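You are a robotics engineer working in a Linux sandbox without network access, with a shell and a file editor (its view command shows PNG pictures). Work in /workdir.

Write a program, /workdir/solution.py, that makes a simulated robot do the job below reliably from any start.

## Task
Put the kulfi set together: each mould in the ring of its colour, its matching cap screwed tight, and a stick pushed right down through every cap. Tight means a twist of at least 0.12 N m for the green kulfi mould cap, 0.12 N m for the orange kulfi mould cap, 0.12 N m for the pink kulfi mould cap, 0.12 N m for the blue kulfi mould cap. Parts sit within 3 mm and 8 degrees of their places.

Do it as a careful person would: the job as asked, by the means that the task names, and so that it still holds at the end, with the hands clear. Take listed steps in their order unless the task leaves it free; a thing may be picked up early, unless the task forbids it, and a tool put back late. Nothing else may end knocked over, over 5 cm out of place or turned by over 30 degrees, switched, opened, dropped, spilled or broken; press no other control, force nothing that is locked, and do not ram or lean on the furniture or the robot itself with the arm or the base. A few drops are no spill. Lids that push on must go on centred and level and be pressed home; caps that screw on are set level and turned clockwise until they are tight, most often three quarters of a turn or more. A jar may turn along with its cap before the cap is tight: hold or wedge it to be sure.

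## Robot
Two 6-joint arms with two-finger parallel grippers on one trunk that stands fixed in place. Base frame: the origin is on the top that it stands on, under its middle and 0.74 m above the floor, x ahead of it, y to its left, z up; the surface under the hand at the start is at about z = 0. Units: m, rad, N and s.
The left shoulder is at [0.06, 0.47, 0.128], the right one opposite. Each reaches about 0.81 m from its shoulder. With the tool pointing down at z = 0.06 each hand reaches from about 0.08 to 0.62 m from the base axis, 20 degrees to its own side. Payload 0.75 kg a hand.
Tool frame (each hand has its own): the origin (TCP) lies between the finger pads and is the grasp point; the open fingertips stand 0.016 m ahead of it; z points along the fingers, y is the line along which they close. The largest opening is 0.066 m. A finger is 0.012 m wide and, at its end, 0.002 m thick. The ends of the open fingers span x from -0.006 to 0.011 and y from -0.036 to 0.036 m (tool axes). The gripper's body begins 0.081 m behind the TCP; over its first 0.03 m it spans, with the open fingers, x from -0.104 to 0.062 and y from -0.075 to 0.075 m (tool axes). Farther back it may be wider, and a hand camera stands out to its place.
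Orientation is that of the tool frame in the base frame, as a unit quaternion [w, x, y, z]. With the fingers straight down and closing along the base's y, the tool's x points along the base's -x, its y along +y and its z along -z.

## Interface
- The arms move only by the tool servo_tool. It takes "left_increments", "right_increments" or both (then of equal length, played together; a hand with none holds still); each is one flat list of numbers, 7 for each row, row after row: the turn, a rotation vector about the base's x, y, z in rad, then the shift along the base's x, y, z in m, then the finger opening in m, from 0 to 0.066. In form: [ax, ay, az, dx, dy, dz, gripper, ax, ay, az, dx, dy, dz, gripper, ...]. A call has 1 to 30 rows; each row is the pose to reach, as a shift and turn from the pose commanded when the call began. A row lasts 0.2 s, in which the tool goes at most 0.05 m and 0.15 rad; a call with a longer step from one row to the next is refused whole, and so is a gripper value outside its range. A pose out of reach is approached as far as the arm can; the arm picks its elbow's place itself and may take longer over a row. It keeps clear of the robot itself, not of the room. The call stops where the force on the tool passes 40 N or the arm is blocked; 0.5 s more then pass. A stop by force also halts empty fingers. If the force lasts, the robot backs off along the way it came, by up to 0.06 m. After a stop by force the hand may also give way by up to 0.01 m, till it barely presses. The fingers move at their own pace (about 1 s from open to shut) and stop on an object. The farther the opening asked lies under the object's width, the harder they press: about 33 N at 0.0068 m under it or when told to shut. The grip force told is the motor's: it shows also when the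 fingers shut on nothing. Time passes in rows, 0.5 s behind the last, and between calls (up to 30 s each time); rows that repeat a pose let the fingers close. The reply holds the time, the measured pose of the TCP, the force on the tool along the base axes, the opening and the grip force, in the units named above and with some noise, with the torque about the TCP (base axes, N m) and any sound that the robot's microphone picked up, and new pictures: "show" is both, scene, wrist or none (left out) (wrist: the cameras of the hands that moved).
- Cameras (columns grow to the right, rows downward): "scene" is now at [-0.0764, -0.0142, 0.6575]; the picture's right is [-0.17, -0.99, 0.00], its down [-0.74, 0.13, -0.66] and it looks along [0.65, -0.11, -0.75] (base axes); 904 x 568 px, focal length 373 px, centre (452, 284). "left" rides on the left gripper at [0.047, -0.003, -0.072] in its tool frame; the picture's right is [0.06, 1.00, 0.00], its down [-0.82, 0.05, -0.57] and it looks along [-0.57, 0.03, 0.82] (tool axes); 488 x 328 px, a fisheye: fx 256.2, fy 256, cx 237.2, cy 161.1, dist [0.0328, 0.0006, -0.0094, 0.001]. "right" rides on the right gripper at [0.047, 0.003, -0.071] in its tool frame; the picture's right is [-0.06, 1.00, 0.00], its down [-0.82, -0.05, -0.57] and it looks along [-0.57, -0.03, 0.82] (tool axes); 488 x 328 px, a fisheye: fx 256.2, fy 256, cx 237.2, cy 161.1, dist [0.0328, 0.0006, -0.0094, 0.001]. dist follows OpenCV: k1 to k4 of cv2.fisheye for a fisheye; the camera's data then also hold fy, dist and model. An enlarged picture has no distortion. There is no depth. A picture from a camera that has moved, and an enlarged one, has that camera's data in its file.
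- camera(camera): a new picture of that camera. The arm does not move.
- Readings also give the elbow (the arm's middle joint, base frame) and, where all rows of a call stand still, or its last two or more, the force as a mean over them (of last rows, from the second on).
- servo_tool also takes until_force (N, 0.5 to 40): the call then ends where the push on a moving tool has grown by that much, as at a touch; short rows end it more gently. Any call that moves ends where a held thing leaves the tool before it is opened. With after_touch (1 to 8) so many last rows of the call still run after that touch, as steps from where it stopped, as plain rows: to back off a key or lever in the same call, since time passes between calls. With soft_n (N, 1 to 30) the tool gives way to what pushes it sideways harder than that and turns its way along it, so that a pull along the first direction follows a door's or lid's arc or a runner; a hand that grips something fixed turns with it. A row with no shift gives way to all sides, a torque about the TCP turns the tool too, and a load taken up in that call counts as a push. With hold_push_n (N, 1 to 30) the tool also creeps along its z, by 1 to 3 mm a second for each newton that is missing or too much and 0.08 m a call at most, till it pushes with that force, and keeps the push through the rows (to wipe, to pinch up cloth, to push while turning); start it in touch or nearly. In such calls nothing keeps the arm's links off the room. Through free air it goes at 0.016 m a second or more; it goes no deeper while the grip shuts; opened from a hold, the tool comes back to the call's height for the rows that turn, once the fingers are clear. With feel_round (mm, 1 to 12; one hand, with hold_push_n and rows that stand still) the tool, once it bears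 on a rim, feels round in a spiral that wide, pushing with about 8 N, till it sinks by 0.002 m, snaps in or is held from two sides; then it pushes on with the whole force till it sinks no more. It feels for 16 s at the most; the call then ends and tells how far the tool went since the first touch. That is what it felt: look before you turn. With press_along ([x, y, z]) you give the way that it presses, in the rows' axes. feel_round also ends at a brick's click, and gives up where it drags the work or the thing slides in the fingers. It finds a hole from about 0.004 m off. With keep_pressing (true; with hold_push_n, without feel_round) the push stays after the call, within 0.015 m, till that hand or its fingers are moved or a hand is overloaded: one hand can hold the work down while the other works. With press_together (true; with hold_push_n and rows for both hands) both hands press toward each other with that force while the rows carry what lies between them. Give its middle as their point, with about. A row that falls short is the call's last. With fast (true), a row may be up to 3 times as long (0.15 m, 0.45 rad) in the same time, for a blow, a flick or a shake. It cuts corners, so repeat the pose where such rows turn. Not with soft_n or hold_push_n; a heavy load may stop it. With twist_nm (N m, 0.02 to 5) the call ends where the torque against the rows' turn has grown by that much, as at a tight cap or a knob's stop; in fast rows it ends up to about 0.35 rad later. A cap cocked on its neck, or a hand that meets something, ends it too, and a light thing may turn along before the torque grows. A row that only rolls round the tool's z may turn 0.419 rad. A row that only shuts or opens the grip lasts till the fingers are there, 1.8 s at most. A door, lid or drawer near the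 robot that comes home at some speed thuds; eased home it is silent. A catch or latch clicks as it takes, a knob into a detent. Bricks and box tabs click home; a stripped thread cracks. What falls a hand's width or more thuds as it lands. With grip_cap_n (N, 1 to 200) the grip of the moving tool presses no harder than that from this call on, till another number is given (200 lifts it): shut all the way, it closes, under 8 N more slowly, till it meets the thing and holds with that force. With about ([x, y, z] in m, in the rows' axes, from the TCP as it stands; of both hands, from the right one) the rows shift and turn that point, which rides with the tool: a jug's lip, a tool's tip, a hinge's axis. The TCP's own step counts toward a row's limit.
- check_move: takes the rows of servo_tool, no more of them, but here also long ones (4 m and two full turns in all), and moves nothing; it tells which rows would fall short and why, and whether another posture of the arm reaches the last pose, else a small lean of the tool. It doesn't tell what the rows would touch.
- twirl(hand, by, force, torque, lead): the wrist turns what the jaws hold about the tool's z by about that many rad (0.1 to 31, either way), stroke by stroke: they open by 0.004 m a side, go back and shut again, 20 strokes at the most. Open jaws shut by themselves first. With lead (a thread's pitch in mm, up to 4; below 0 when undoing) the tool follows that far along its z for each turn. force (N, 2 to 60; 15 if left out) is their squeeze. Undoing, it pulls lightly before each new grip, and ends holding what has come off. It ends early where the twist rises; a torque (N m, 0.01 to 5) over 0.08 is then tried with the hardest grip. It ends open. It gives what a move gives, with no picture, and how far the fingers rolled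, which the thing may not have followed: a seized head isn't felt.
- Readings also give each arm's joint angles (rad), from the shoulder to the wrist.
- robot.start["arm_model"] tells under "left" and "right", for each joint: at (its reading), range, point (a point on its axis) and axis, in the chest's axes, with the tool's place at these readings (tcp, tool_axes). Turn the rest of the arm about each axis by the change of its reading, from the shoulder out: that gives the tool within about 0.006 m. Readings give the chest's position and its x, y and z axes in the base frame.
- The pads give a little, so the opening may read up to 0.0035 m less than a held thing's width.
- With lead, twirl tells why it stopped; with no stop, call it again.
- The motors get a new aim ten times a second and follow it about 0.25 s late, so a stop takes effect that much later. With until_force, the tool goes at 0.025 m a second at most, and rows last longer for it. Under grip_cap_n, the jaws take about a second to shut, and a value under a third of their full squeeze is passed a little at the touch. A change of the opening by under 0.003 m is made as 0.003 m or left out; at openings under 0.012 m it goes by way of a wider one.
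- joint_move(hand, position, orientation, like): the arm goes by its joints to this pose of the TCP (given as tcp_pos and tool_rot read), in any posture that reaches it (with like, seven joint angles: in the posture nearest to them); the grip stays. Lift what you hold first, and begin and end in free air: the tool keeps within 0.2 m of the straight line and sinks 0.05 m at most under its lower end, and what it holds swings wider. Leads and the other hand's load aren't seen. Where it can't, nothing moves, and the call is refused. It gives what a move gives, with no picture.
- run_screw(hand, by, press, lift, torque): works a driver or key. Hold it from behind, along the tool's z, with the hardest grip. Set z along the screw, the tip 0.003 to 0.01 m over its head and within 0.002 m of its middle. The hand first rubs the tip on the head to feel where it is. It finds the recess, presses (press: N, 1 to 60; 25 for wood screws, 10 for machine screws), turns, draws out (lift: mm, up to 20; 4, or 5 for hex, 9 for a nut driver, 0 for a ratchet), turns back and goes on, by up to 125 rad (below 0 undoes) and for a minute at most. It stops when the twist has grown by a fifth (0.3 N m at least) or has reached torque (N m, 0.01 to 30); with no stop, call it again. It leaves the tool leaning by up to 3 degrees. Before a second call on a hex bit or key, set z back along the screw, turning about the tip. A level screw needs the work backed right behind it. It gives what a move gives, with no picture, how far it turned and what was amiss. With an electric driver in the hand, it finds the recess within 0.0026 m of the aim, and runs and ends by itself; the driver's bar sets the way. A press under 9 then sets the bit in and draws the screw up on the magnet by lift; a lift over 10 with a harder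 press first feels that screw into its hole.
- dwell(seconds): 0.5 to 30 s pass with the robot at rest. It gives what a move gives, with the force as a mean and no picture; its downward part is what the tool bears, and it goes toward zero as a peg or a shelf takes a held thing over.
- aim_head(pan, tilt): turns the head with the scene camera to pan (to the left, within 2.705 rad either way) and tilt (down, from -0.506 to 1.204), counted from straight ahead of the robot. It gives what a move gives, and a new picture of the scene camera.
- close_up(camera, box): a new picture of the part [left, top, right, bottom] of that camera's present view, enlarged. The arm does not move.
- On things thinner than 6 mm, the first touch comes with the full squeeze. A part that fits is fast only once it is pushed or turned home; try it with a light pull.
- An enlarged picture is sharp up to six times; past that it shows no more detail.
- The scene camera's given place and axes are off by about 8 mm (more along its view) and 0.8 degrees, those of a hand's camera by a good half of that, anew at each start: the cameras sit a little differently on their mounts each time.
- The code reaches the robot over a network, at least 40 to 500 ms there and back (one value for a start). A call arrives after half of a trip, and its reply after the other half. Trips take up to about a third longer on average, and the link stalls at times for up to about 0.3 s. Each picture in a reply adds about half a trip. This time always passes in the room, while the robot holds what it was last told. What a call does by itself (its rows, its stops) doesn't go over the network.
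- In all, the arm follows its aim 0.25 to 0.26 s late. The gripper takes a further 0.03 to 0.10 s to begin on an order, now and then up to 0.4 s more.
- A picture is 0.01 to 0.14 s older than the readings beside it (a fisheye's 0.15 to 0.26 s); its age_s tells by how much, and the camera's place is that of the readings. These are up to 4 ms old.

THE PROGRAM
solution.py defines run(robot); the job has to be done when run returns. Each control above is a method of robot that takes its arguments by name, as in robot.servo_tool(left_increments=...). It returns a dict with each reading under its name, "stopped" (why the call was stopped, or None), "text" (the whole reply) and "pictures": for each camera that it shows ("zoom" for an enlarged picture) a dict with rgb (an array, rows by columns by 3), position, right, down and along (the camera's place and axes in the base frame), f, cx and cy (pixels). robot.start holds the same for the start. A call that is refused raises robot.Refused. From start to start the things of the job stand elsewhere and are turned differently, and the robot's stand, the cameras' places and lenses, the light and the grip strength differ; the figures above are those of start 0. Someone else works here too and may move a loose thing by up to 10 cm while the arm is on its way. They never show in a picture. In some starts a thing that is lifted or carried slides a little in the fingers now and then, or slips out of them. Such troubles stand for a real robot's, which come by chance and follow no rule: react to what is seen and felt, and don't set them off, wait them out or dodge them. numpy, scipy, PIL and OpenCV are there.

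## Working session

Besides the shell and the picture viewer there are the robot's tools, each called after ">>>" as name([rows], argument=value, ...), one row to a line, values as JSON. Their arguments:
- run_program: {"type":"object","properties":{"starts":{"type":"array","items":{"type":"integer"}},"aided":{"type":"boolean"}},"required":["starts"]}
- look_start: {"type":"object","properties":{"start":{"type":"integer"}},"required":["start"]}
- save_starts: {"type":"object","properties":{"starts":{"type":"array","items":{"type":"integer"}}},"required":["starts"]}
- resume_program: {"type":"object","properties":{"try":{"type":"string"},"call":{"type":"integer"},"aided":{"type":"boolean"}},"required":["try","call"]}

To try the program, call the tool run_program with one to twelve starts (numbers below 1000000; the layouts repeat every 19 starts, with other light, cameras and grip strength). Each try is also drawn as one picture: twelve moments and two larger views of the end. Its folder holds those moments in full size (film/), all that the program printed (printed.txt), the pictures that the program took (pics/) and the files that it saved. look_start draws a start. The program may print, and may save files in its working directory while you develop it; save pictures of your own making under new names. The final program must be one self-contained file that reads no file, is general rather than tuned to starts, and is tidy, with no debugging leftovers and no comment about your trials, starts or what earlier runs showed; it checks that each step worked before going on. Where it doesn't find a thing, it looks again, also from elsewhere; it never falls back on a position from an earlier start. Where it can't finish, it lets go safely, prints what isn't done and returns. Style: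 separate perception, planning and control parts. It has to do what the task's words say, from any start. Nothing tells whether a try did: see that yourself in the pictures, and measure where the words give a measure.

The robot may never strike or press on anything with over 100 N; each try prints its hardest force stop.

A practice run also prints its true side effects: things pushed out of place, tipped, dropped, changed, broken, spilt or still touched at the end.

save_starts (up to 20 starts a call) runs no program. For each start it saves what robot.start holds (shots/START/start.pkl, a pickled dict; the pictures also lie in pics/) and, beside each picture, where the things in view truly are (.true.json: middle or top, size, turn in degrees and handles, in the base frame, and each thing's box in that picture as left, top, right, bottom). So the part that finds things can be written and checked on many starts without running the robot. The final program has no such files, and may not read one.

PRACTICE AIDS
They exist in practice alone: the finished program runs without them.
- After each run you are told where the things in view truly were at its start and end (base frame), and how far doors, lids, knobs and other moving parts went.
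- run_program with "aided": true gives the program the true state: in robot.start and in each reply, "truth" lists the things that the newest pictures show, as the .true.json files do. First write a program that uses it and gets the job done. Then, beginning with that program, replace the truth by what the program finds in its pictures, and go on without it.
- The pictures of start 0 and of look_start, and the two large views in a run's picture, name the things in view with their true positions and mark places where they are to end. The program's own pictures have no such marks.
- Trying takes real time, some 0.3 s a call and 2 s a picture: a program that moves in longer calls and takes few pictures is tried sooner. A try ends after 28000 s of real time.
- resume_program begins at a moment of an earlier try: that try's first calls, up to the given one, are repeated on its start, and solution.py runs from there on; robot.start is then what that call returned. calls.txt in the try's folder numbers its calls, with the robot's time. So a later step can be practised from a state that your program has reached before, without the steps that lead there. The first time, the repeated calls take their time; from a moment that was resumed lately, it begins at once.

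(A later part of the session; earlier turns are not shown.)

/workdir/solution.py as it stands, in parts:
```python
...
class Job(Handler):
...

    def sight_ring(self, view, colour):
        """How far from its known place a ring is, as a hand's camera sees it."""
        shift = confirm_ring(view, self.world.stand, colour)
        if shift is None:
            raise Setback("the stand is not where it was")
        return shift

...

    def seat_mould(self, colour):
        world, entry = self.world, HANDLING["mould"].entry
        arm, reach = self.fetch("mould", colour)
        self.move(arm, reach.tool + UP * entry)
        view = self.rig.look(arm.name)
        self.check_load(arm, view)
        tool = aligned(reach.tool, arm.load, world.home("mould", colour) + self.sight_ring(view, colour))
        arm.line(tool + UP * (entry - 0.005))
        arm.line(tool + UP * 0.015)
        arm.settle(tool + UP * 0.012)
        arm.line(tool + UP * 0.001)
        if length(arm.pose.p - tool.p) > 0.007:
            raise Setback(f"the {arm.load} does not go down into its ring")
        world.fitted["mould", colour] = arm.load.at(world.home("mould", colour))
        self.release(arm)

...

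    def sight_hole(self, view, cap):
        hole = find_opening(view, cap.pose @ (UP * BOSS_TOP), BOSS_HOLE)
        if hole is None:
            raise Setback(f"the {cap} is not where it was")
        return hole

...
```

```bash
cd /workdir; cat src/60_control.py; cat dev/hook.py
```

```text
# ======================================================================================
# Control: the arms and the cameras
# ======================================================================================


class Stopped(Setback):
    """A move ended early; the message is the robot's reason."""


class Arm:
    """One arm, driven in joint space with its calibration and its friction allowed for.

    The motors' aim has to lead the joints by their sag plus their friction in the direction of
    motion. So the aim is kept track of, and the lead that each way takes is learnt while moving.
    """

    SAG = np.array([0, -0.011, -0.011, 0, -0.002, 0])
    FRICTION = np.array([0.004, 0.011, 0.013, 0.004, 0.0035, 0.006])
    STIFFNESS = np.array([43, 220, 165, 10, 37, 10])

    def __init__(self, rig, name):
        self.rig, self.name = rig, name
        self.kinematics = Kinematics(1 if name == "left" else -1)
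        self.signs = np.array([-1, 1, 1, -1, 1, -1]) if name == "left" else np.ones(6)
        self.offsets, self.friction = np.zeros(6), {1: self.FRICTION.copy(), -1: self.FRICTION.copy()}
        start = rig.reply
        model = start["arm_model"][name]
        tool = Pose(np.add(model["tcp"], start["chest position"]), squared_up(model["tool_axes"]))
        self.mount = tool.inverse() @ stated_pose(start["pictures"][name])
        self.opening, self.load = OPEN, None
        self.take_readings(start)
        self.aim = self.kinematics.joints(self.reading) + self.SAG

    def take_readings(self, reply):
        self.encoders = np.delete(reply[self.name + "_joint angles"], 2) * self.signs
        self.reading = Pose(reply[self.name + "_tcp_pos"], self.kinematics.pose(self.encoders).R)
        self.gap = reply[self.name + "_finger_gap"]
        self.force = np.array(reply[self.name + "_force"])
        self.torque = np.array(reply[self.name + "_wrist_torque"])

    @property
    def pose(self):
        """Where the tool truly is."""
        fk = self.kinematics.pose
        return fk(self.encoders + self.offsets) @ fk(self.encoders).inverse() @ self.reading

    @property
    def joints(self):
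        return self.encoders + self.offsets

    @property
    def balls(self):
        return hand_balls(self.gap, self.load)

    @property
    def carried(self):
        """The held part where it is in the room."""
        return self.load.at(self.pose @ self.load.pose)

    def grips(self, thing):
        return self.opening == 0 and abs(self.gap - HANDLING[thing.kind].width) < min(0.006, 0.7 * HANDLING[thing.kind].width)

    def aim_along(self, aims, pace=1.0, **options):
        """Send the motors' aim through these joint readings, at a share of full speed."""
        fk, rows, last = self.kinematics.pose, [], self.aim
        for aim in aims:
            probes = [fk(q) for q in np.linspace(last, aim, 9)]
            steps = np.array([a.step_to(b) for a, b in zip(probes, probes[1:])]).reshape(-1, 2, 3)
            count = 8 * (np.linalg.norm(steps, axis=2) / (0.042, 0.135)).max() / pace
            rows += list(np.linspace(last, aim, 2 + int(count))[1:])
            last = aim
        for first in range(0, len(rows), 30):
            origin, flat = fk(self.aim), []
            for self.aim in rows[first:first + 30]:
                step = origin.step_to(fk(self.aim))
                flat += [*step[3:], *step[:3], self.opening]
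            reply = self.rig.call("servo_tool", **{self.name + "_increments": [float(v) for v in flat]}, **options)
            if reply["stopped"] or "out of reach" in reply["text"]:
                self.aim = self.kinematics.joints(self.reading)
                raise Stopped(reply["stopped"] or f"the {self.name} arm fell short")

    def glide(self, waypoints, pace=1.0, most=1.2):
        """Move through joint waypoints; the lead is at most so many times the friction."""
        start = last = self.joints
        lead, aims = self.aim + self.offsets - last, []
        for q in waypoints:
            way = np.sign(q - last) * (np.abs(q - last) > 0.0008)
            friction = np.where(way > 0, self.friction[1], self.friction[-1])
            kept = np.clip(way * (lead - self.SAG), 0.8 * friction, most * friction)
            lead, last = np.where(way == 0, lead, self.SAG + way * kept), q
            aims.append(q - self.offsets + lead)
        self.aim_along(aims, pace)
        lag = np.clip(way * (self.aim + self.offsets - self.joints - self.SAG), 0.3 * self.FRICTION, 2.2 * self.FRICTION)
        for sign, friction in self.friction.items():
            friction += 0.5 * (lag - friction) * (way == sign) * (sign * (self.joints - start) > 0.005)

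    def fix_aim(self):
        """Name the motors' aim outright, since shifts and stops let it drift (in free air only)."""
        aim = self.kinematics.pose(self.aim)
        x, y, z, w = Rotation.from_matrix(aim.R).as_quat()
        self.rig.call("joint_move", hand=self.name, position=aim.p.tolist(), orientation=[w, x, y, z],
                      like=np.insert(self.aim * self.signs, 2, 0).tolist())

    def travel(self, goal, obstacles):
        """Go to a joint goal over the obstacles, slowing down at the end."""
        *corners, before, _ = [self.joints] + plan_route(self.kinematics, obstacles, self.joints, goal, self.balls)
        if np.allclose(before, goal):
            before = corners.pop()
        reach = max(np.abs(goal - before).max(), 0.12)
        self.glide(corners[1:] + [before] + [goal + (before - goal) * left / reach for left in (0.1, 0.04, 0.01, 0)])
        self.fix_aim()

    def line(self, goal, step=0.012):
        """Move the tool along a straight line."""
        start = self.pose
        way = start.step_to(goal)
        count = 2 + int(max(length(way[:3]) / step, length(way[3:]) / 0.08))
        shares = np.r_[np.arange(1, count) / count, 1 - 0.3 / count, 1]
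        self.glide([self.kinematics.joints(start.nudged(way * share)) for share in shares])

    def settle(self, goal, tolerance=0.0015, tries=4):
        for _ in range(tries):
            error = self.pose.step_to(goal)
            if length(error[:3]) < tolerance and length(error[3:]) < 8 * tolerance:
                break
            self.glide([self.kinematics.joints(goal)], most=2.5)
        return length(self.pose.p - goal.p)

    def nudge(self, lead, pace=1.0):
        """Aim so far ahead of where the joints are; those without a lead are held by their friction."""
        self.aim_along([self.encoders + self.SAG + lead], pace)

    def trim(self, point, target, tolerance=0.0008, tries=10):
        """Bring a point that rides with the tool over a target, by the wrist alone."""
        boost = np.zeros(2)
        for _ in range(tries):
            error, before = (target - self.pose @ point)[:2], self.joints
            if length(error) < tolerance:
                break
            step = np.clip(np.linalg.solve(self.kinematics.jacobian(before, point)[:2, 3:5], error), -0.03, 0.03)
            way = np.sign(step) * (np.abs(step) > 0.0015)
            self.nudge(np.r_[0, 0, 0, step + way * (0.002 + boost), 0])
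            boost = (boost + 0.0015) * (way * (self.joints - before)[3:5] < 0.001) * np.abs(way)
        return length((target - self.pose @ point)[:2])

    def sink(self, distance):
        """Lower (or raise) the tool by the shoulder alone, which keeps it from straying sideways."""
        way = 1 if distance > 0 else -1
        self.nudge(SHOULDER * (distance / self.kinematics.distance(self.pose.p) + way * self.friction[way][1]))

    def press(self, force):
        """Press straight down on what the tool touches, till the force reads about so much."""
        lever, push = self.kinematics.jacobian(self.joints, np.zeros(3))[2], 0.6 * force
        for _ in range(3):
            self.nudge(SHOULDER * self.friction[1] * (force > 0) - push * lever / self.STIFFNESS, 0.3)
            if force < 20 or abs(self.force[2] - force) < 2:
                break
            push += np.clip(0.8 * (force - self.force[2]), -6, 6)

    def retreat(self, shift):
        """Move away by a shift, leaning where that is out of reach otherwise."""
        goal = self.pose + shift
        self.line(goal if self.kinematics.solve(goal) is not None else self.kinematics.leaned(goal, goal.p))

    def roll(self, to, pace=1.0, **options):
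        self.aim_along([np.r_[self.aim[:5], to - self.offsets[5]]], pace, **options)

    def grip(self, opening, force=None):
        if opening != self.opening or force:
            self.opening = opening
            self.aim_along([self.aim] * 2, **({"grip_cap_n": force} if force else {}))


class Rig:
    """The robot's two arms and three cameras."""

    def __init__(self, robot):
        self.robot, self.reply = robot, robot.start
        self.arms = {name: Arm(self, name) for name in ("left", "right")}
        self.lenses = dict(robot.start["pictures"])
        self.casts = {name: colour_cast(picture) for name, picture in self.lenses.items()}
        self.scene_mount, self.head = Pose(), None

    def call(self, name, **arguments):
        try:
            reply = getattr(self.robot, name)(**arguments)
        except self.robot.Refused as refusal:
            raise Setback(f"{name} was refused: {refusal}") from None
        if "left_tcp_pos" in reply:
            for arm in self.arms.values():
                arm.take_readings(reply)
        return reply

    def other(self, arm):
        return self.arms["left" if arm.name == "right" else "right"]

    def aim_head(self, pan, tilt):
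        if (pan, tilt) != self.head:
            self.head, self.lenses["scene"] = (pan, tilt), self.call("aim_head", pan=pan, tilt=tilt)["pictures"]["scene"]

    def camera_pose(self, camera):
        if camera == "scene":
            return stated_pose(self.lenses[camera]) @ self.scene_mount
        return self.arms[camera].pose @ self.arms[camera].mount

    def look(self, camera, points=None):
        """A new view; with points, one that is enlarged to just take them in."""
        if camera != "scene":
            self.call("dwell", seconds=0.5)
        if points is None:
            picture = self.call("camera", camera=camera)["pictures"][camera]
        else:
            box = View(self.lenses[camera], self.camera_pose(camera)).box_around(points)
            picture = self.call("close_up", camera=camera, box=box)["pictures"]["zoom"]
        return View(picture, self.camera_pose(camera), self.casts[camera])


# ---- dev instrumentation (not part of the final program) ----
import pickle, time
np.set_printoptions(suppress=True,linewidth=220,precision=4)
LOG=[]; TRUTH={}
_call=Rig.call
def _logged(self,name,**k):
    r=_call(self,name,**k)
    self.time=r.get('time_s',getattr(self,'time',0))
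    LOG.append((name,k,{a:b for a,b in r.items() if a!='pictures'},list(r.get('pictures',{})),{n:a.aim.copy() for n,a in self.arms.items()}))
    for t in r.get('truth') or []:
        if t['name']!='kulfi stick': TRUTH[t['name']]=t
    if r.get('truth'): TRUTH['sticks']=[t for t in r['truth'] if t['name']=='kulfi stick']
    extra=[l for l in r['text'].split('\n') if not l.startswith(('time_s','left_','right_','chest','head pan','left joints','right joints')) and 'times; it has' not in l and not l.startswith('stops so far')]
    if extra and extra!=['taken'] and name!='check_move': print('   #',len(LOG),name,extra)
    return r
Rig.call=_logged
def mm(v): return (np.asarray(v)*1e3).round(1)
def deg(v): return np.degrees(v).round(1)
def say(*a): print(f'#{len(LOG)}',*a)
def tname(t): return f'{t.colour} kulfi mould'+(' cap' if t.kind=='cap' else '')
def tmid(t): return t.pose@(UP*{"mould":0.051,"cap":0.0102,"stick":0.0725}[t.kind])
def terr(t):
    if t.kind=='stick': T=min(TRUTH.get('sticks',[]),key=lambda s:length(s['centre']-tmid(t)),default=None)
    else: T=TRUTH.get(tname(t))
    return T and (mm(tmid(t)-T['centre']).tolist(),'tilt',float(deg(angle(t.pose.axis,UP*np.sign(t.pose.axis[2])))),T['tilt'])
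def save(): pickle.dump(LOG,open('log.pkl','wb'))

# checkpoints for resume_program
class _P(pickle.Pickler):
    def persistent_id(self,o):
        if isinstance(o,type) and globals().get(o.__name__) is o: return o.__name__
        if o is ROBOT[0]: return 'ROBOT'
class _U(pickle.Unpickler):
    def persistent_load(self,n): return ROBOT[0] if n=='ROBOT' else globals()[n]
ROBOT=[None]
def checkpoint(j,name):
    ROBOT[0]=j.rig.robot; j.rig.reply=None; j.ncalls=len(LOG)
    _P(open(f'ck_{name}.pkl','wb')).dump((j,TRUTH)); say('checkpoint',name)
def restore(robot,path):
    ROBOT[0]=robot; j,T=_U(open(path,'rb')).load(); TRUTH.update(T); LOG.extend([None]*j.ncalls)
    for a in j.arms: a.__dict__.setdefault('friction',{1:a.FRICTION.copy(),-1:a.FRICTION.copy()})
    return j
def lead_est(a):
    K=a.kinematics; q=K.joints(a.reading); P=K.pose(q)
    J=np.stack([P.step_to(K.pose(q+1e-5*d))/1e-5 for d in np.eye(6)],1)
    return a.SAG-J.T@np.r_[a.force,a.torque]/a.STIFFNESS
def lead(a): return a.aim-a.kinematics.joints(a.reading)
def _wrap(cls,name,after):
    f=getattr(cls,name)
    def g(self,*a,**k):
        r=f(self,*a,**k); after(self,r,*a,**k); return r
    setattr(cls,name,g)
def lean_of(load): a=load.pose.axis; return round(math.degrees(math.atan2(-a[0],-a[2])),1),round(math.degrees(a[1]),1)
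def padpt(load): return mm(load.pose@(UP*grasp_height(load.kind,held_from_top(load))))
_confirm=confirm
def confirm(views,thing,loose,gate,pivot=None,axes=np.eye(3)):
    r=_confirm(views,thing,loose,gate,pivot,axes)
    seen,sup=refit(views,thing,loose,gate,pivot,axes); v=views[0]; sil=v.silhouette(seen.solid,seen.pose)>0
    sh=np.count_nonzero(sil&(v.mask(thing.colour)>0))/max(1,np.count_nonzero(sil&~hidden(v,thing.colour)))
    say('  see',thing,'OK' if r else 'NO','moved',mm(seen.middle-thing.middle),'turn',deg(angle(seen.pose.axis,thing.pose.axis)),'sup %.2f share %.2f'%(sup,sh),'err',terr(seen) if TRUTH else '')
    return r
_wrap(Job,'check_load',lambda j,r,a,*x:say('  in hand',a.name,a.load,'pad',padpt(a.load),'lean',lean_of(a.load),'gap',a.gap))
_wrap(Job,'grasp',lambda j,r,a,*x:say('grasped',a.name,a.load,'pad',padpt(a.load),'lean',lean_of(a.load),'gap',a.gap,'q',a.joints.round(2),'lead',mm(lead(a)),'est',mm(lead_est(a))))
_wrap(Job,'release',lambda j,r,a:say('released',a.name))
LAST=[np.zeros(3)]
def confirm_ring(view, stand, colour):
    guess = stand @ Pose(ring_offset(colour))
    fit = Fit([view], stand_parts(ring_offset(colour)), guess, spread(0.01, 0.002, 1e-4, 0.01), 0.008)
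    paint = fit.pose @ rim_points([(0.0286, 0, 0.0286, 0)], 24)
    shown, covered = (np.nansum(sample(view, image, paint)) for image in (view.mask(colour), hidden(view, colour) * 1))
    r=fit.pose.p - guess.p; ok=fit.support > 0.045 and shown > 0.8 * (view.shows(paint).sum() - covered)
    say('  ring',colour,'OK' if ok else 'NO','shift',mm(r),'sup %.3f'%fit.support,shown,view.shows(paint).sum(),covered)
    if ok: LAST[0]=r
    return LAST[0]
def find_opening(view, guess, radius, within=0.009):
    steps = np.arange(-within, within, 0.0002)
    middles, circle = guess + level_grid(steps, steps), rim_points([(1, 0, 1, 0)])[:24]
    brightness, scores = view.rgb.mean(2), []
    for size in radius + np.array([-0.0004, 0, 0.0004]):
        rim, hollow = (sample(view, brightness, middles + circle * (size + way * 0.0007), 1) for way in (1, -1))
        scores.append(np.nansum(np.tanh(2 * (rim - hollow) / (rim + hollow + 0.02)), axis=1) / len(circle))
    scores = np.max(scores, 0); r=middles[scores.argmax(), 0]
    say('  opening' if view.pose.p[2]<0.55 else '  headopening',radius,'score %.2f'%scores.max(),mm(r),mm(r-guess))
    return r if scores.max() > 0.22 else None
_fm=find_stack
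def find_stack(view,c,*a):
    r=_fm(view,c,*a); say('  stack',c,r and {k:mm(v).tolist() for k,v in r.items()}); return r
def _smo(j,r,a,c):
    T=[TRUTH.get(c+' kulfi mould'+x) for x in (' cap','')]
    say('  mouth miss',mm(a.carried.pose.p-r),'true',all(T) and (mm(np.subtract(T[0]['centre'],T[1]['centre'])),T[0]['tilt'],T[1]['tilt']))
_wrap(Job,'sight_mouth',_smo)
def st(a): return f"z {a.pose.p[2]*1e3:.1f} xy {mm(a.pose.p[:2])} q6 {a.joints[5]:.2f} F {a.force} T {a.torque} gap {a.gap}"
def _pre(cls,name,before):
    f=getattr(cls,name)
    def g(self,*a,**k):
        before(self,*a,**k); return f(self,*a,**k)
    setattr(cls,name,g)
_wrap(Arm,'trim',lambda a,r,*x:say('  trim',mm(r)))
_wrap(Arm,'press',lambda a,r,f:f and say('  press',f,st(a)))
_wrap(Arm,'sink',lambda a,r,f:say('  sink',mm(f),st(a),'tip',mm(a.carried.pose.p) if a.load else ''))
_wrap(Job,'twist_cap',lambda j,r,a,c,*x:say('twisted',c,x,r,st(a)))
_wrap(Job,'thread_stick',lambda j,r,a,*x:say('threaded',mm(r),'tip',mm(a.carried.pose.p),st(a)))
_pre(Job,'release',lambda j,a:say('releasing',a.load,mm(a.carried.pose.p),'tilt',deg(angle(a.carried.pose.axis,UP)),st(a)))
import traceback
T0=time.time(); LIMIT=8400
class Abort(BaseException): pass
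def _guard(name):
    f=getattr(Job,name)
    def g(j,*a):
        if name.startswith('fit_'):
            say('==== DO',name,*a,'t',j.rig.time,'real',round(time.time()-T0)); save()
        if name=='survey':
            if time.time()>DEADLINE: raise Abort
            checkpoint(j,str(len(LOG)))
        try: return f(j,*a)
        except Setback as e: say('(setback in)',name,traceback.extract_tb(e.__traceback__)[-1].name,[x.name for x in traceback.extract_tb(e.__traceback__) if x.name!='g']); raise
        except Exception:
            print('CRASH',traceback.format_exc()); raise Setback('crash')
    setattr(Job,name,g)
for _n in ('fit_mould','fit_cap','fit_stick','survey','withdraw','bring_within_reach'): _guard(_n)
def _sp(j,r,*x):
    w=j.world; say('parts',[t.colour[0]+t.kind[0]+('L' if t.lying else ('^' if t.pose.axis[2]>0 else 'v'))+'%d,%d'%tuple(mm(t.middle[:2])) for t in w.loose],'done',len(w.done),'fitted',len(w.fitted),'leaflet',w.leaflet and mm(w.leaflet.p),TRUTH.get('leaflet',{}).get('centre'),'block',w.block and mm(w.block.p))
_wrap(Job,'search_parts',_sp)
_wrap(Job,'track_stand',lambda j,r:say('  stand',mm(j.world.stand.p),deg(math.atan2(j.world.stand.R[1,0],j.world.stand.R[0,0]))))
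_wrap(Job,'calibrate',lambda j,r:say('calibrated',*[(a.name,deg(a.offsets),mm(a.mount.p)) for a in j.arms],mm(j.rig.scene_mount.p)))
_pre(Job,'drag_stand',lambda j,c,p:say('DRAG',c,mm(p)))
_pre(Job,'hand_over',lambda j,*x:say('handover'))
_pre(Job,'put_down',lambda j,a,r:say('put_down',mm(r.p)))
_pre(Job,'let_go',lambda j,a:say('LET GO',a.load))
_pre(Job,'withdraw',lambda j:say('withdraw'))
_run=run
def run(robot):
    try: _run(robot)
    except Abort: print('ABORTED')
    finally:
        save()
        print('\n'*2+'.'*2500)
```

```bash
cd /workdir; cat src/10_geometry.py src/50_plans.py src/90_run.py
```

```text
import copy
import itertools
import math
from collections import Counter, namedtuple

import cv2
import numpy as np
from scipy.ndimage import map_coordinates
from scipy.optimize import least_squares
from scipy.spatial.transform import Rotation

# ======================================================================================
# Geometry and the measures of the set (metres, radians, newtons)
# ======================================================================================

X, Y, UP = np.eye(3)
LEVEL = X + Y
KINDS, COLOURS = ("mould", "cap", "stick"), ("green", "orange", "pink", "blue")
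HUES = {"green": 112, "orange": 25, "pink": 333, "blue": 218, "wood": 36}


def turn(vector):
    return Rotation.from_rotvec(vector).as_matrix()


def turn_vector(matrix):
    return Rotation.from_matrix(matrix).as_rotvec()


def unit(v):
    return v / (np.linalg.norm(v, axis=-1, keepdims=True) + 1e-12)


def length(v):
    return float(np.linalg.norm(v))


def angle(a, b):
    return math.acos(np.clip(unit(a) @ unit(b), -1, 1))


def swing(a, b):
    """The shortest turn that takes direction a to direction b."""
    normal = np.cross(unit(a), unit(b))
    if length(normal) < 1e-6:
        normal = np.cross(a, Y if abs(unit(a)[1]) < 0.9 else X)
    return turn(unit(normal) * angle(a, b))


class Pose:
    """A place p and an orientation R."""

    def __init__(self, p=(0, 0, 0), R=np.eye(3)):
        self.p, self.R = np.array(p, float), np.array(R, float)

    def __matmul__(self, other):
        if isinstance(other, Pose):
            return Pose(self.p + self.R @ other.p, self.R @ other.R)
        return np.asarray(other) @ self.R.T + self.p

    def __add__(self, shift):
        return Pose(self.p + shift, self.R)

    @property
    def axis(self):
        return self.R[:, 2]

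    def inverse(self):
        return Pose(-self.R.T @ self.p, self.R.T)

    def nudged(self, step):
        """Shifted by step[:3] and turned about its own origin by step[3:]."""
        return Pose(self.p + step[:3], turn(step[3:]) @ self.R)

    def step_to(self, other):
        return np.r_[other.p - self.p, turn_vector(other.R @ self.R.T)]


def yawed(yaw, pitch=0.0, roll=0.0):
    """A turn about z, then about the new y, then about the new z."""
    (a, b), (c, d), (e, f) = ((math.cos(t), math.sin(t)) for t in (yaw, pitch, roll))
    return np.array([[a * c * e - b * f, -a * c * f - b * e, a * d],
                     [b * c * e + a * f, a * e - b * c * f, b * d],
                     [-d * e, d * f, c]])


def along(point, axis):
    """The pose at a point whose z lies along the axis and whose y is level."""
    return Pose(point, yawed(math.atan2(axis[1], axis[0]), angle(axis, UP)))


# A solid of revolution is a list of cone pieces (radius, height, radius, height) along its z.
# Each part's origin is at its lower end, and its z points up, as it sits in the finished set.
MOULD = [(0.0098, 0, 0.0189, 0.058), (0.0235, 0.058, 0.0235, 0.0608), (0.0213, 0.0608, 0.0213, 0.0917),
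         (0.0219, 0.0917, 0.0219, 0.102)]
CAP = [(0.0257, 0, 0.0257, 0.0135), (0.0257, 0.0135, 0.025, 0.0142), (0.0071, 0.0142, 0.0071, 0.0205)]
STICK_LENGTH = 0.145
STICK = [(0.003, 0, 0.003, STICK_LENGTH)]
SOLIDS = {"mould": MOULD, "cap": CAP, "stick": STICK}
BULK = {"mould": 0.059, "cap": 0.008, "stick": 0.0725}
HOME_HEIGHT = {"mould": 0.010, "cap": 0.101, "stick": 0.013}
STICK_DEPTH = 0.1085
CAP_THREAD, CAP_TOP, BOSS_TOP, BOSS_HOLE, MOUTH, MOUTH_HOLE = 0.006, 0.0142, 0.0205, 0.005, 0.102, 0.0203
RING, RING_HOLE = [(0.0325, 0, 0.0325, 0)], [(0.0247, 0, 0.0247, 0)]
STAND_TOP, STAND_GYRATION, RING_PITCH, RING_SLACK, STICK_TOP = 0.068, 0.11, 0.08, 0.012, 0.151
LEAFLET_WIDTH, LEAFLET_HEIGHT, LEAFLET_FOOT = 0.42, 0.265, 0.0965
TABLE = np.array([[-0.1, -0.66], [0.75, 0.62]])


def ring_offset(colour):
    return X * RING_PITCH * (COLOURS.index(colour) - 1.5)


def resting_poses(kind):
    """The ways in which a part can rest on the table, the usual one first."""
    if kind == "cap":
        return [Pose(), Pose(UP * 0.0205, yawed(0, math.pi))]
    height, slope = {"mould": (0.0235, 0.1), "stick": (0.003, 0)}[kind]
    lying = [Pose(UP * height, yawed(yaw, math.pi / 2 - slope)) @ Pose(-UP * BULK[kind])
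             for yaw in np.arange(12) * math.pi / 6]
    return lying if kind == "stick" else [Pose(UP * 0.102, yawed(0, math.pi))] + lying


def on_table(points):
    return np.all((points[..., :2] > TABLE[0]) & (points[..., :2] < TABLE[1]), axis=-1)


class Setback(Exception):
    """A step did not go as planned; the message says what was seen or felt."""


class Thing:
    """A mould, a cap or a stick."""

    def __init__(self, kind, colour, pose, solid=None):
        self.kind, self.colour, self.pose, self.solid = kind, colour, pose, solid or SOLIDS[kind]
        self.tight = False

    def __str__(self):
        return self.kind if self.kind == "stick" else f"{self.colour} {self.kind}"

    @property
    def middle(self):
        return self.pose @ (UP * BULK[self.kind])

    @property
    def lying(self):
        return abs(self.pose.axis[2]) < 0.6

    def at(self, pose):
        return Thing(self.kind, self.colour, pose, self.solid)

    def serves(self, kind, colour):
        """Whether this is such a part for the ring of that colour; any stick will do."""
        return self.kind == kind and self.colour in (colour, "wood")


# ======================================================================================
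# Planning: where to look, grasp, hand over and put down
# ======================================================================================

# The fingers' opening before the grasp and on the part, their squeeze, how far off the hand
# first looks at the part, and how far above its home it has to be to pass into it.
Handling = namedtuple("Handling", "opening width force standoff entry")
HANDLING = {"mould": Handling(OPEN, 0.043, 18, 0.095, 0.07), "cap": Handling(OPEN, 0.051, 18, 0.07, 0.02),
            "stick": Handling(0.026, 0.005, 40, 0.055, 0.095)}
LIFT, SCREWING_REACH, ROLL_LIMIT = 0.045, 0.558, 2.8
LEANS = np.radians([0, 10, -10, 17, -17, 24, -24, 32, -32, 45, -45])
STICK_TIP_IN_SIGHT = (-0.03, 0.048)
MEETING = np.array([0.24, 0, 0.32])
Reach = namedtuple("Reach", "cost tool")


def plan_calibration(kinematics, world):
    """Joint poses, varied in lean and roll, from which the hand's camera sees the rings."""
    rings = sorted((world.ring(c) for c in COLOURS), key=kinematics.distance)
    target, obstacles, poses = (rings[0] + 2 * rings[1]) / 3, world.obstacles(), []
    for roll, least_lean in ((-2.7, 0), (-1.4, 0.7), (0, 0), (1.4, 0.5), (2.7, 0.3)):
        for lean, distance in itertools.product(np.arange(least_lean, 1.2, 0.1), (0.13, 0.16, 0.19, 0.22)):
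            q = kinematics.solve(kinematics.facing(target, lean, roll) @ Pose([0.01, 0, -distance]))
            if q is not None and obstacles.clearance(arm_balls(kinematics, q, hand_balls(OPEN))) > 0.04:
                poses.append(q)
                break
    return poses


def plan_look(kinematics, point, roll, sight):
    """The least leaning pose of the tool that has a point at `sight` in its axes."""
    for lean in np.radians(np.arange(0, 70, 2)):
        tool = kinematics.facing(point, lean, roll) @ Pose(-np.array(sight))
        if kinematics.solve(tool) is not None:
            return tool
    raise Setback("a place is too far off to look at")


def grasp_height(kind, from_top):
    otherwise, at_top = {"mould": (0.057, 0.087), "cap": (0.006, 0.0085), "stick": (0.0725, 0.125)}[kind]
    return at_top if from_top else otherwise


def held(thing, lean):
    """The part as it sits in the hand (tool axes); at lean 0 the tool points straight at its top."""
    from_top = math.cos(lean) > 0.6
    depth = {"mould": 0, "cap": 0.011, "stick": 0.008 if from_top else 0.014}[thing.kind]
    pad = Pose([0.001 if thing.kind == "cap" else 0.0025, 0, depth], yawed(0, math.pi + lean))
    return thing.at(pad @ Pose(-UP * grasp_height(thing.kind, from_top)))


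def held_from_top(load):
    return load.pose.axis[2] < -0.6


def backed(tool, distance):
    return tool + -distance * tool.axis


def aligned(tool, load, pose):
    """The tool, turned and shifted as little as it takes to have the held part at a pose."""
    R = swing(tool.R @ load.pose.axis, pose.axis) @ tool.R
    return Pose(pose.p - R @ load.pose.p, R)


def tool_poses(pose, load, count):
    """Poses of the tool, all round the part's axis, that have the held part at this pose."""
    upright = along(pose.p, pose.axis)
    return [upright @ Pose(R=yawed(spin)) @ load.pose.inverse() for spin in np.arange(count) * 2 * math.pi / count]


def strain(q):
    """How awkward a posture is."""
    near_limit = np.maximum(0.15 - np.minimum(q - Kinematics.LOW, Kinematics.HIGH - q), 0)
    return 0.15 * abs(q[5]) + 0.6 * abs(q[3]) + 6 * near_limit.sum()


def plan_reach(kinematics, obstacles, pose, load, rise, rivals=()):
    """The best Reach for having a held part at a pose, or None.

    The hand also has to be able to back off from there, and to rise by so much. `rivals` are
    places of things like it, which its camera had better not see in one line with the part.
    """
    handling, best = HANDLING[load.kind], None
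    hand = hand_balls(handling.opening)
    for tool in tool_poses(pose, load, 36):
        joints = [kinematics.solve(tool)]
        if joints[0] is None or lowest(placed(tool, hand)) < -0.002 or lowest(placed(tool, HAND_BODY)) < 0.012:
            continue
        joints += [kinematics.solve(backed(tool, handling.standoff)), kinematics.solve(tool + UP * rise)]
        if all(q is not None and abs(q[5] - joints[0][5]) < 1 for q in joints):
            clear = min(obstacles.clearance(arm_balls(kinematics, q, hand)) for q in joints)
            cost = max(strain(q) for q in joints) + 100 * max(0.025 - clear, 0)
            cost += 200 * sum(max(0.018 - abs((rival - tool.p) @ tool.R[:, 1]), 0) for rival in rivals)
            if clear > 0.006 and (best is None or cost < best.cost):
                best = Reach(cost, tool)
    return best


def plan_fitting(kinematics, world, load, colour):
    """The best Reach for putting a held part into the set at a ring, or None."""
    home, slant = world.home(load.kind, colour), angle(load.pose.axis, -UP)
    if load.kind == "cap":
        possible = slant < 0.1 and kinematics.distance(home.p) < SCREWING_REACH + 0.008
        return Reach(10 * kinematics.distance(home.p), kinematics.facing(home.p)) if possible else None
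    if slant > 0.85 or (load.kind == "stick" and not STICK_TIP_IN_SIGHT[0] < load.pose.p[0] < STICK_TIP_IN_SIGHT[1]):
        return None
    there = [thing for (_, ring), thing in world.fitted.items() if ring == colour]
    reach = plan_reach(kinematics, world.obstacles(there), home, load, HANDLING[load.kind].entry + 0.005)
    return reach and Reach(reach.cost + 4 * slant, reach.tool)


def plan_taking(kinematics, world, thing, colour):
    """The cost of the best way for a hand to hold a part so as to fit it, and that hold; or None."""
    options = []
    for lean in LEANS[np.abs(LEANS) < 0.6]:
        reach = plan_fitting(kinematics, world, held(thing, lean), colour)
        if reach:
            options.append((reach.cost, held(thing, lean)))
    return min(options, key=lambda option: option[0], default=None)


def grasps(kinematics, world, thing):
    """The ways for a hand to take a resting part: (Reach, hold), least leaning first."""
    obstacles = world.obstacles([thing])
    rivals = [other.middle for other in world.loose if other is not thing and other.colour == thing.colour == "wood"]
    square = math.pi / 2 * round(angle(thing.pose.axis, UP) / (math.pi / 2))
    for lean in LEANS[np.abs(LEANS) < (0.35 if thing.kind == "stick" else 0.8)]:
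        for way in (1, -1) if thing.lying else (1,):
            load = held(thing, way * (square + lean))
            reach = plan_reach(kinematics, obstacles, thing.pose, load, LIFT, rivals)
            if reach:
                yield Reach(reach.cost + 3 * abs(lean), reach.tool), load


def plan_regrip(kinematics, world, stick):
    """The best Reach for taking hold of a stick that stands in a cap."""
    reach = min((reach for reach, _ in grasps(kinematics, world, stick)), key=lambda reach: reach.cost, default=None)
    if not reach:
        raise Setback("a stick that stands too high is out of reach")
    return reach


Pick = namedtuple("Pick", "cost arm tool load")


def can_hand_over(load):
    """Whether the top of a held part is free for the other hand; either end of a stick will do."""
    return load.kind == "stick" or not held_from_top(load)


def plan_pick(arms, world, thing, colour):
    """The best Pick from which a part gets to its ring, at once or by a handover; or None."""
    picks = []
    for arm, other in (arms, arms[::-1]):
        taking = plan_taking(other.kinematics, world, thing, colour)
        for reach, load in grasps(arm.kinematics, world, thing):
            fitting = plan_fitting(arm.kinematics, world, load, colour)
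            if fitting:
                picks.append(Pick(reach.cost + fitting.cost, arm, reach.tool, load))
            elif taking and can_hand_over(load):
                picks.append(Pick(reach.cost + taking[0] + 4, arm, reach.tool, load))
    return min(picks, key=lambda pick: pick.cost, default=None)


def free_spots(world, thing):
    """Clear places on the table between the arms, the roomiest and most central first."""
    obstacles, spots = world.obstacles([thing]), []
    for x, y in itertools.product(np.arange(0.06, 0.45, 0.02), np.arange(-0.26, 0.27, 0.02)):
        room = obstacles.clearance(np.array([[x, y, 0.03, 0.026], [x, y, 0.11, 0.05]]))
        if room > 0.015:
            spots.append((abs(y) + 0.3 * x - 3 * min(room, 0.06), np.array([x, y, 0])))
    return [spot for _, spot in sorted(spots, key=lambda entry: entry[0])]


def plan_relay(arms, arm, world, thing, loads, colour):
    """A hold, and the pose in which to put the part down, so that it gets on to its ring; or None."""
    obstacles, best = world.obstacles([thing]), (np.inf, None)
    for tried, spot in enumerate(free_spots(world, thing)[:50]):
        options = ((plan_reach(arm.kinematics, obstacles, rest + spot, load, LIFT), load, rest + spot) for load in loads
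                   for rest in resting_poses(thing.kind)[:4] if abs(rest.axis[2] + load.pose.axis[2]) < 0.65)
        reach, load, rest = next((option for option in options if option[0]), (None,) * 3)
        onward = reach and plan_pick(arms, world.without(thing), thing.at(rest), colour)
        if onward:
            cost = reach.cost + onward.cost + 2 * (load is not loads[0]) + 0.1 * tried
            best = min(best, (cost, (load, rest)), key=lambda entry: entry[0])
        if best[1] and tried >= 4:
            break
    return best[1]


def plan_relay_pick(arms, world, thing, colour):
    """A Pick from which a part gets to its ring by being put down on the way, or None."""
    for arm in sorted(arms, key=lambda arm: arm.kinematics.distance(thing.middle)):
        ways = sorted(grasps(arm.kinematics, world, thing), key=lambda way: way[0].cost)
        plan = ways and plan_relay(arms, arm, world, thing, [load for _, load in ways], colour)
        if plan:
            return next(Pick(reach.cost, arm, reach.tool, load) for reach, load in ways if load is plan[0])
    return None


def plan_letting_go(kinematics, world, hand):
    """A pose of the tool that has the hand and its load just above a clear place, or None."""
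    obstacles = world.obstacles()
    for spot, lean in itertools.product(free_spots(world, None), (0.5, 0)):
        tool = kinematics.facing(spot, lean)
        tool = tool + UP * (0.015 - lowest(placed(tool, hand)))
        joints = [kinematics.solve(pose) for pose in (tool, tool + UP * LIFT, backed(tool, 0.1))]
        if all(q is not None and obstacles.clearance(arm_balls(kinematics, q, hand)) > 0.01 for q in joints):
            return tool
    return None


def plan_search(kinematics, world):
    """Joint poses from which the hand's camera sees what the head may not: behind the stand first."""
    obstacles = world.obstacles(table=True)
    behind = world.stand.p * LEVEL + X * 0.08 + Y * 0.1 * kinematics.side
    for x, y in (behind[:2] * [1, kinematics.side], (0.55, 0.3), (0.45, 0.5), (0.25, 0.25), (0.1, 0.15)):
        for lean in np.arange(0, 1, 0.1):
            q = kinematics.solve(kinematics.facing(np.array([x, y * kinematics.side, 0]), lean) @ Pose([0.1, 0, -0.27]))
            if q is not None and obstacles.clearance(arm_balls(kinematics, q, hand_balls(OPEN))) > 0.04:
                yield q
                break


def plan_drag(arms, world):
    """A ring and a pull on it that bring all rings within reach for screwing; or None.

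    The stand stays close to where it was found and clear of the other things.
    """
    offsets = np.array([ring_offset(colour) for colour in COLOURS])
    outline = np.array([(x, y, -0.04, 0.012) for x in np.linspace(-0.17, 0.17, 18) for y in (-0.05, 0.05)])

    def excess(stand):
        return max(min(arm.kinematics.distance(ring) for arm in arms) for ring in stand @ offsets) - SCREWING_REACH

    if excess(world.stand) < 0.004:
        return None
    around, best = world.obstacles(world.fitted.values(), stand=False), (20 * excess(world.stand), None)
    empty = [colour for colour in COLOURS if ("mould", colour) not in world.fitted]
    for colour, heading in itertools.product(empty, np.radians(np.arange(0, 360, 10))):
        stand, step = world.stand, yawed(heading)[:, 0] * 0.004
        for count in range(1, 20):
            lever = stand.R @ ring_offset(colour)
            spin = np.cross(lever, step) / (STAND_GYRATION ** 2 + lever @ lever)
            stand = stand.nudged(np.r_[step - np.cross(spin, lever), spin])
            moved = world.origin.step_to(stand)
            if length(moved[:3]) > 0.04 or abs(moved[5]) > 0.38 or around.clearance(placed(stand, outline)) < 0.002:
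                break
            cost = 20 * max(excess(stand) + 0.004, 0) + length(moved[:3]) + 0.1 * abs(moved[5])
            best = min(best, (cost, (colour, step * count)), key=lambda entry: entry[0])
    return best[1]


def plan_handover(giver, taker, world, given, taken):
    """Poses of the two tools at which one hand can take a part from the other, or None."""
    obstacles, handling, best = world.obstacles(table=True), HANDLING[given.kind], (np.inf, None)

    def postures(kinematics, pose, load, opening):
        for tool in tool_poses(pose, load, 24):
            near, far = kinematics.solve(tool), kinematics.solve(backed(tool, handling.standoff))
            if near is not None and far is not None and np.abs(near - far).max() < 0.8 and min(near[4], far[4]) > 0.35:
                balls = arm_balls(kinematics, near, hand_balls(opening))
                if obstacles.clearance(balls) > 0.03:
                    yield strain(near), tool, balls

    for tilt in np.radians([0, 20, -20, 45, -45]):
        axis = Y * taker.side * math.cos(tilt) + UP * math.sin(tilt)
        pose = along(MEETING - axis * BULK[given.kind], axis)
        for gives, takes in itertools.product(postures(giver, pose, given, handling.opening),
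                                              list(postures(taker, pose, taken, handling.opening))):
            apart = separation(gives[2], takes[2])
            cost = gives[0] + takes[0] + 200 * max(0.035 - apart, 0)
            if apart > 0.008 and cost < best[0]:
                best = cost, (gives[1], takes[1])
    return best[1]


def run(robot):
    job = Job(robot)
    for stages in ((job.prepare, job.work), (job.finish,)):
        try:
            for stage in stages:
                stage()
        except Setback as setback:
            print(f"Stopped: {setback}")
    for kind, colour in job.undone():
        print(f"Not done: the {kind} at the {colour} ring")
    if not job.undone():
        print("The kulfi set is put together")
```

```bash
cd /workdir; python - <<'E'
s=open('runs/026_start20/solution.py').read()
i=s.index('    def sight_ring'); k=s.index('    def sight_hole')
t=s[i:k]
i=t.index('    def seat_mould')
print(t[i:])
E
cat dev/util.py dev/w.py; cat /tmp/t.py
```

```text
    def seat_mould(self, colour):
        world, entry = self.world, HANDLING["mould"].entry
        arm, reach = self.fetch("mould", colour)
        self.move(arm, reach.tool + UP * entry)
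        view = self.rig.look(arm.name)
        self.check_load(arm, view)
        tool = aligned(reach.tool, arm.load, world.home("mould", colour) + self.sight_ring(view, colour))
        arm.line(tool + UP * (entry - 0.005))
        arm.line(tool + UP * 0.015)
        arm.settle(tool + UP * 0.012)
        arm.line(tool + UP * 0.001)
        if length(arm.pose.p - tool.p) > 0.007:
            raise Setback(f"the {arm.load} does not go down into its ring")
        world.fitted["mould", colour] = arm.load.at(world.home("mould", colour))
        self.release(arm)

    def start_cap(self, colour):
        """Set a cap level on its mould's neck and give it the first turns."""
        arm, _ = self.fetch("cap", colour)
        kinematics, mouth = arm.kinematics, self.world.home("mould", colour) @ (UP * MOUTH)
        self.move(arm, plan_look(kinematics, mouth, -ROLL_LIMIT, (0.025, 0, 0.12)))
        view = self.rig.look(arm.name)
        self.check_load(arm, view)
        if not plan_fitting(kinematics, self.world, arm.load, colour):
            raise Setback(f"the {arm.load} has tipped in the fingers")
        mouth = find_opening(view, mouth + self.sight_ring(view, colour), MOUTH_HOLE)
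        if mouth is None:
            raise Setback(f"the mouth of the {colour} mould is not in its place")

        def above(height):
            tool = kinematics.facing(mouth + UP * height, 0, -ROLL_LIMIT)
            return kinematics.leaned(tool + -(tool.R @ arm.load.pose.p), tool.p)

        arm.line(above(0.011))
        arm.settle(above(0.007))
        if arm.trim(arm.load.pose.p, mouth) > 0.002 or not arm.grips(arm.load):
            raise Setback(f"the {arm.load} does not come over its mould")
        arm.sink(arm.carried.pose.p[2] - mouth[2] + 0.008)
        cap = self.world.fitted["cap", colour] = arm.load.at(Pose(mouth - UP * 0.008))
        try:
            arm.roll(ROLL_LIMIT)
            arm.press(0)
        finally:
            arm.load = None
            arm.grip(OPEN)
        self.twist_cap(arm, cap, self.LIGHT_PRESS)
        cap.pose = cap.pose + -UP * 0.0015

    def twist_cap(self, arm, cap, force, twist=None):
        """Press the fingertips on a cap's top and turn it clockwise; tells whether it took the twist.

        The press holds the mould against the stand, so that it does not just turn along.
        """
        kinematics, top = arm.kinematics, cap.pose @ (UP * CAP_TOP)

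        def hover():
            return kinematics.leaned(kinematics.facing(top + UP * (FINGERTIP + 0.009), 0, arm.joints[5]), top)

        arm.line(hover())
        arm.fix_aim()
        if arm.settle(hover(), 0.003) > 0.006:
            raise Setback(f"the hand does not come clear of the {cap}")
        arm.opening = 0.036
        arm.roll(-ROLL_LIMIT)
        arm.trim(UP * FINGERTIP, top, 0.001)
        arm.sink((arm.pose @ (UP * FINGERTIP) - top)[2] + 0.003)
        arm.press(force)
        if abs((arm.pose @ (UP * FINGERTIP) - top)[2]) > 0.008:
            raise Setback(f"the top of the {cap} is not felt where it should be")
        try:
            arm.roll(ROLL_LIMIT, **({"twist_nm": twist} if twist else {}))
        except Stopped as stop:
            if "torque" not in str(stop):
                raise
            return True
        arm.press(0)
        return False

    def tighten_cap(self, colour):
        """Turn a cap until it has taken more than the twist asked for, twice running."""
        cap = self.world.fitted["cap", colour]
        arm = min(self.arms, key=lambda arm: length(arm.pose.p - cap.middle))
        if length(arm.pose.p - cap.middle) > 0.05:
            arm = self.nearest_arm(cap.middle)
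            self.move(arm, plan_look(arm.kinematics, cap.middle, 0, (0, 0, 0.08)))
            cap.pose = Pose(self.sight_hole(self.rig.look(arm.name), cap) - UP * BOSS_TOP)
        strokes = (self.twist_cap(arm, cap, self.FIRM_PRESS, twist) for twist in self.TWISTS)
        cap.tight = any(first and second for first, second in itertools.pairwise(strokes))
        arm.retreat(UP * 0.06)
        arm.fix_aim()
        if not cap.tight:
            raise Setback(f"the {cap} does not get tight")


import json, pickle, glob, os, sys, re
from PIL import Image
np.set_printoptions(suppress=True,linewidth=200,precision=4)
def load(path):
    path=re.sub(r'\.(png|json)$','',path)
    d=json.load(open(path+'.json')); d['rgb']=np.array(Image.open(path+'.png').convert('RGB')); return d
def q2R(q): return Rotation.from_quat([q[1],q[2],q[3],q[0]]).as_matrix()
def truth0(s):
    T={}
    for c in ('scene','left','right'):
        for t in json.load(open(f'/workdir/shots/{s%19}/pics/000_{c}.true.json'))['things']:
            if t['name']=='kulfi stick': T.setdefault('sticks',set()).add(tuple(t['centre']))
            else: T[t['name']]=t
    return T
def overlay(view,items,edges=(),zoom=1):
    im=np.ascontiguousarray(np.clip(view.rgb*255,0,255).astype(np.uint8))
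    im=cv2.resize(im,None,fx=zoom,fy=zoom,interpolation=cv2.INTER_CUBIC)
    for solid,pose in items:
        m=np.zeros(im.shape[:2],np.uint8)
        for piece in solid:
            px=(np.clip(view.project(pose@rim_points([piece],60)),-2000,3000)+0.5)*zoom-0.5
            cv2.fillConvexPoly(m,cv2.convexHull(np.int32(px*8)),1,shift=3)
        cv2.drawContours(im,cv2.findContours(m,cv2.RETR_LIST,cv2.CHAIN_APPROX_NONE)[0],-1,(255,255,0),1)
    for c in edges:
        px=np.int32((view.project(view.pose.p+view.edges(c)[0])+0.5)*zoom); px=px[(px>=0).all(1)&(px<im.shape[1::-1]).all(1)]
        im[px[:,1],px[:,0]]=(0,255,255)
    return im
def sheet(ims,cols,out='/workdir/v/a.png',scale=1):
    h=max(i.shape[0] for i in ims); w=max(i.shape[1] for i in ims); rows=-(-len(ims)//cols)
    W=np.zeros((h*rows,w*cols,3),np.uint8)
    for k,i in enumerate(ims): W[k//cols*h:k//cols*h+i.shape[0],k%cols*w:k%cols*w+i.shape[1]]=i
    if scale!=1: W=cv2.resize(W,None,fx=scale,fy=scale,interpolation=cv2.INTER_AREA)
    Image.fromarray(W).save(out)
def run_log(d):
    """LOG and a map from call number to picture path"""
    L=pickle.load(open(d+'/log.pkl','rb'))
    files=sorted((f for f in glob.glob(d+'/pics/*.png') if not os.path.basename(f).startswith('000_')),key=lambda f:int(os.path.basename(f).split('_')[0]))
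    idx=[i+1 for i,e in enumerate(L) if e and e[3]]
    assert len(files)==len(idx),(len(files),len(idx))
    return L,dict(zip(idx,files))
class _U(pickle.Unpickler):
    def persistent_load(self,n): return None if n=='ROBOT' else globals()[n]
def ck(path): return _U(open(path,'rb')).load()[0]
def view_of(j,path):
    p=load(path); cam=os.path.basename(path).split('_')[1][:-4]
    if cam=='zoom':
        cam='scene' if p['rgb'].shape[1]>600 or p['position'][0]<0.0 else min(('left','right'),key=lambda n:abs(p['position'][1]-(0.1 if n=='left' else -0.1)))
    return p,cam
import time
for f in sorted(__import__('glob').glob('/workdir/src/*.py'))+['/workdir/dev/util.py']: exec(open(f).read())
class FakeArm:
    def __init__(s,n): s.name=n; s.kinematics=Kinematics(1 if n=='left' else -1)
ARMS=[FakeArm('left'),FakeArm('right')]
def world_of(s):
    T=truth0(s); w=World(); st=T['kulfi stand']; w.stand=Pose([*st['centre'][:2],0.068],yawed(math.radians(st['yaw'])))
    if 'leaflet' in T: w.leaflet=Pose([*T['leaflet']['centre'][:2],0],yawed(math.radians(T['leaflet']['yaw']+90)))
    else: w.leaflet=Pose([st['centre'][0]+0.22,st['centre'][1],0])
    for c in COLOURS:
        w.loose.append(Thing('mould',c,resting_poses('mould')[0]+np.r_[T[f'{c} kulfi mould']['centre'][:2],0]))
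        w.loose.append(Thing('cap',c,Pose(np.r_[T[f'{c} kulfi mould cap']['centre'][:2],0])))
    feet=np.array([np.r_[p[:2],0] for p in T['sticks']])
    for f in feet: w.loose.append(Thing('stick','wood',Pose(f+UP*0.006)))
    row=np.linalg.svd(feet-feet.mean(0))[2][0]; w.block=Pose(feet.mean(0),yawed(math.atan2(row[1],row[0])))
    return w
def lean(load): a=load.pose.axis; return round(math.degrees(math.atan2(-a[0],-a[2])))
import os; os.chdir('/tmp')
exec(open('/workdir/solution.py').read()); 
exec(open('/workdir/dev/util.py').read().replace('class _U','class _U2').replace('_U(open','_U2(open'))
d='/workdir/runs/026_start22'; L,P=run_log(d)
txt=open(d+'/printed.txt').read().split('\n')
i=[k for k,l in enumerate(txt) if 'DO fit_cap' in l][0]; n=int(txt[i][1:].split()[0]); 
ckn=max(int(f[3:-4]) for f in os.listdir(d) if f.startswith('ck_') and int(f[3:-4])<n)
look=[int(l[1:].split()[0]) for l in txt[i:] if ' opening 0.0203' in l][0]
class Over(BaseException): pass
class Mock:
    class Refused(Exception): pass
    def __init__(s): s.i=ckn; s.free=False
    def __getattr__(s,name):
        def f(**k):
            if s.i>=look:
                r=dict(L[look-2][2]); r['pictures']={L[look-1][3][0]:load(P[look])}; s.n=getattr(s,'cnt',0); return r
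            for skip in range(4):
                n,_,r,p,_=L[s.i+skip]
                if n==name: break
            else: print('mismatch at',s.i+1,name,L[s.i][0]); raise Over
            s.i+=skip+1; r=dict(r)
            if p: r['pictures']={p[0]:load(P[s.i])}
            return r
        return f
m=Mock(); j=restore(m,f'{d}/ck_{ckn}.pkl')
j.survey()
try: j.fit_cap(j.next_step(Counter())[1])
except Setback as e: print('setback',e)
```

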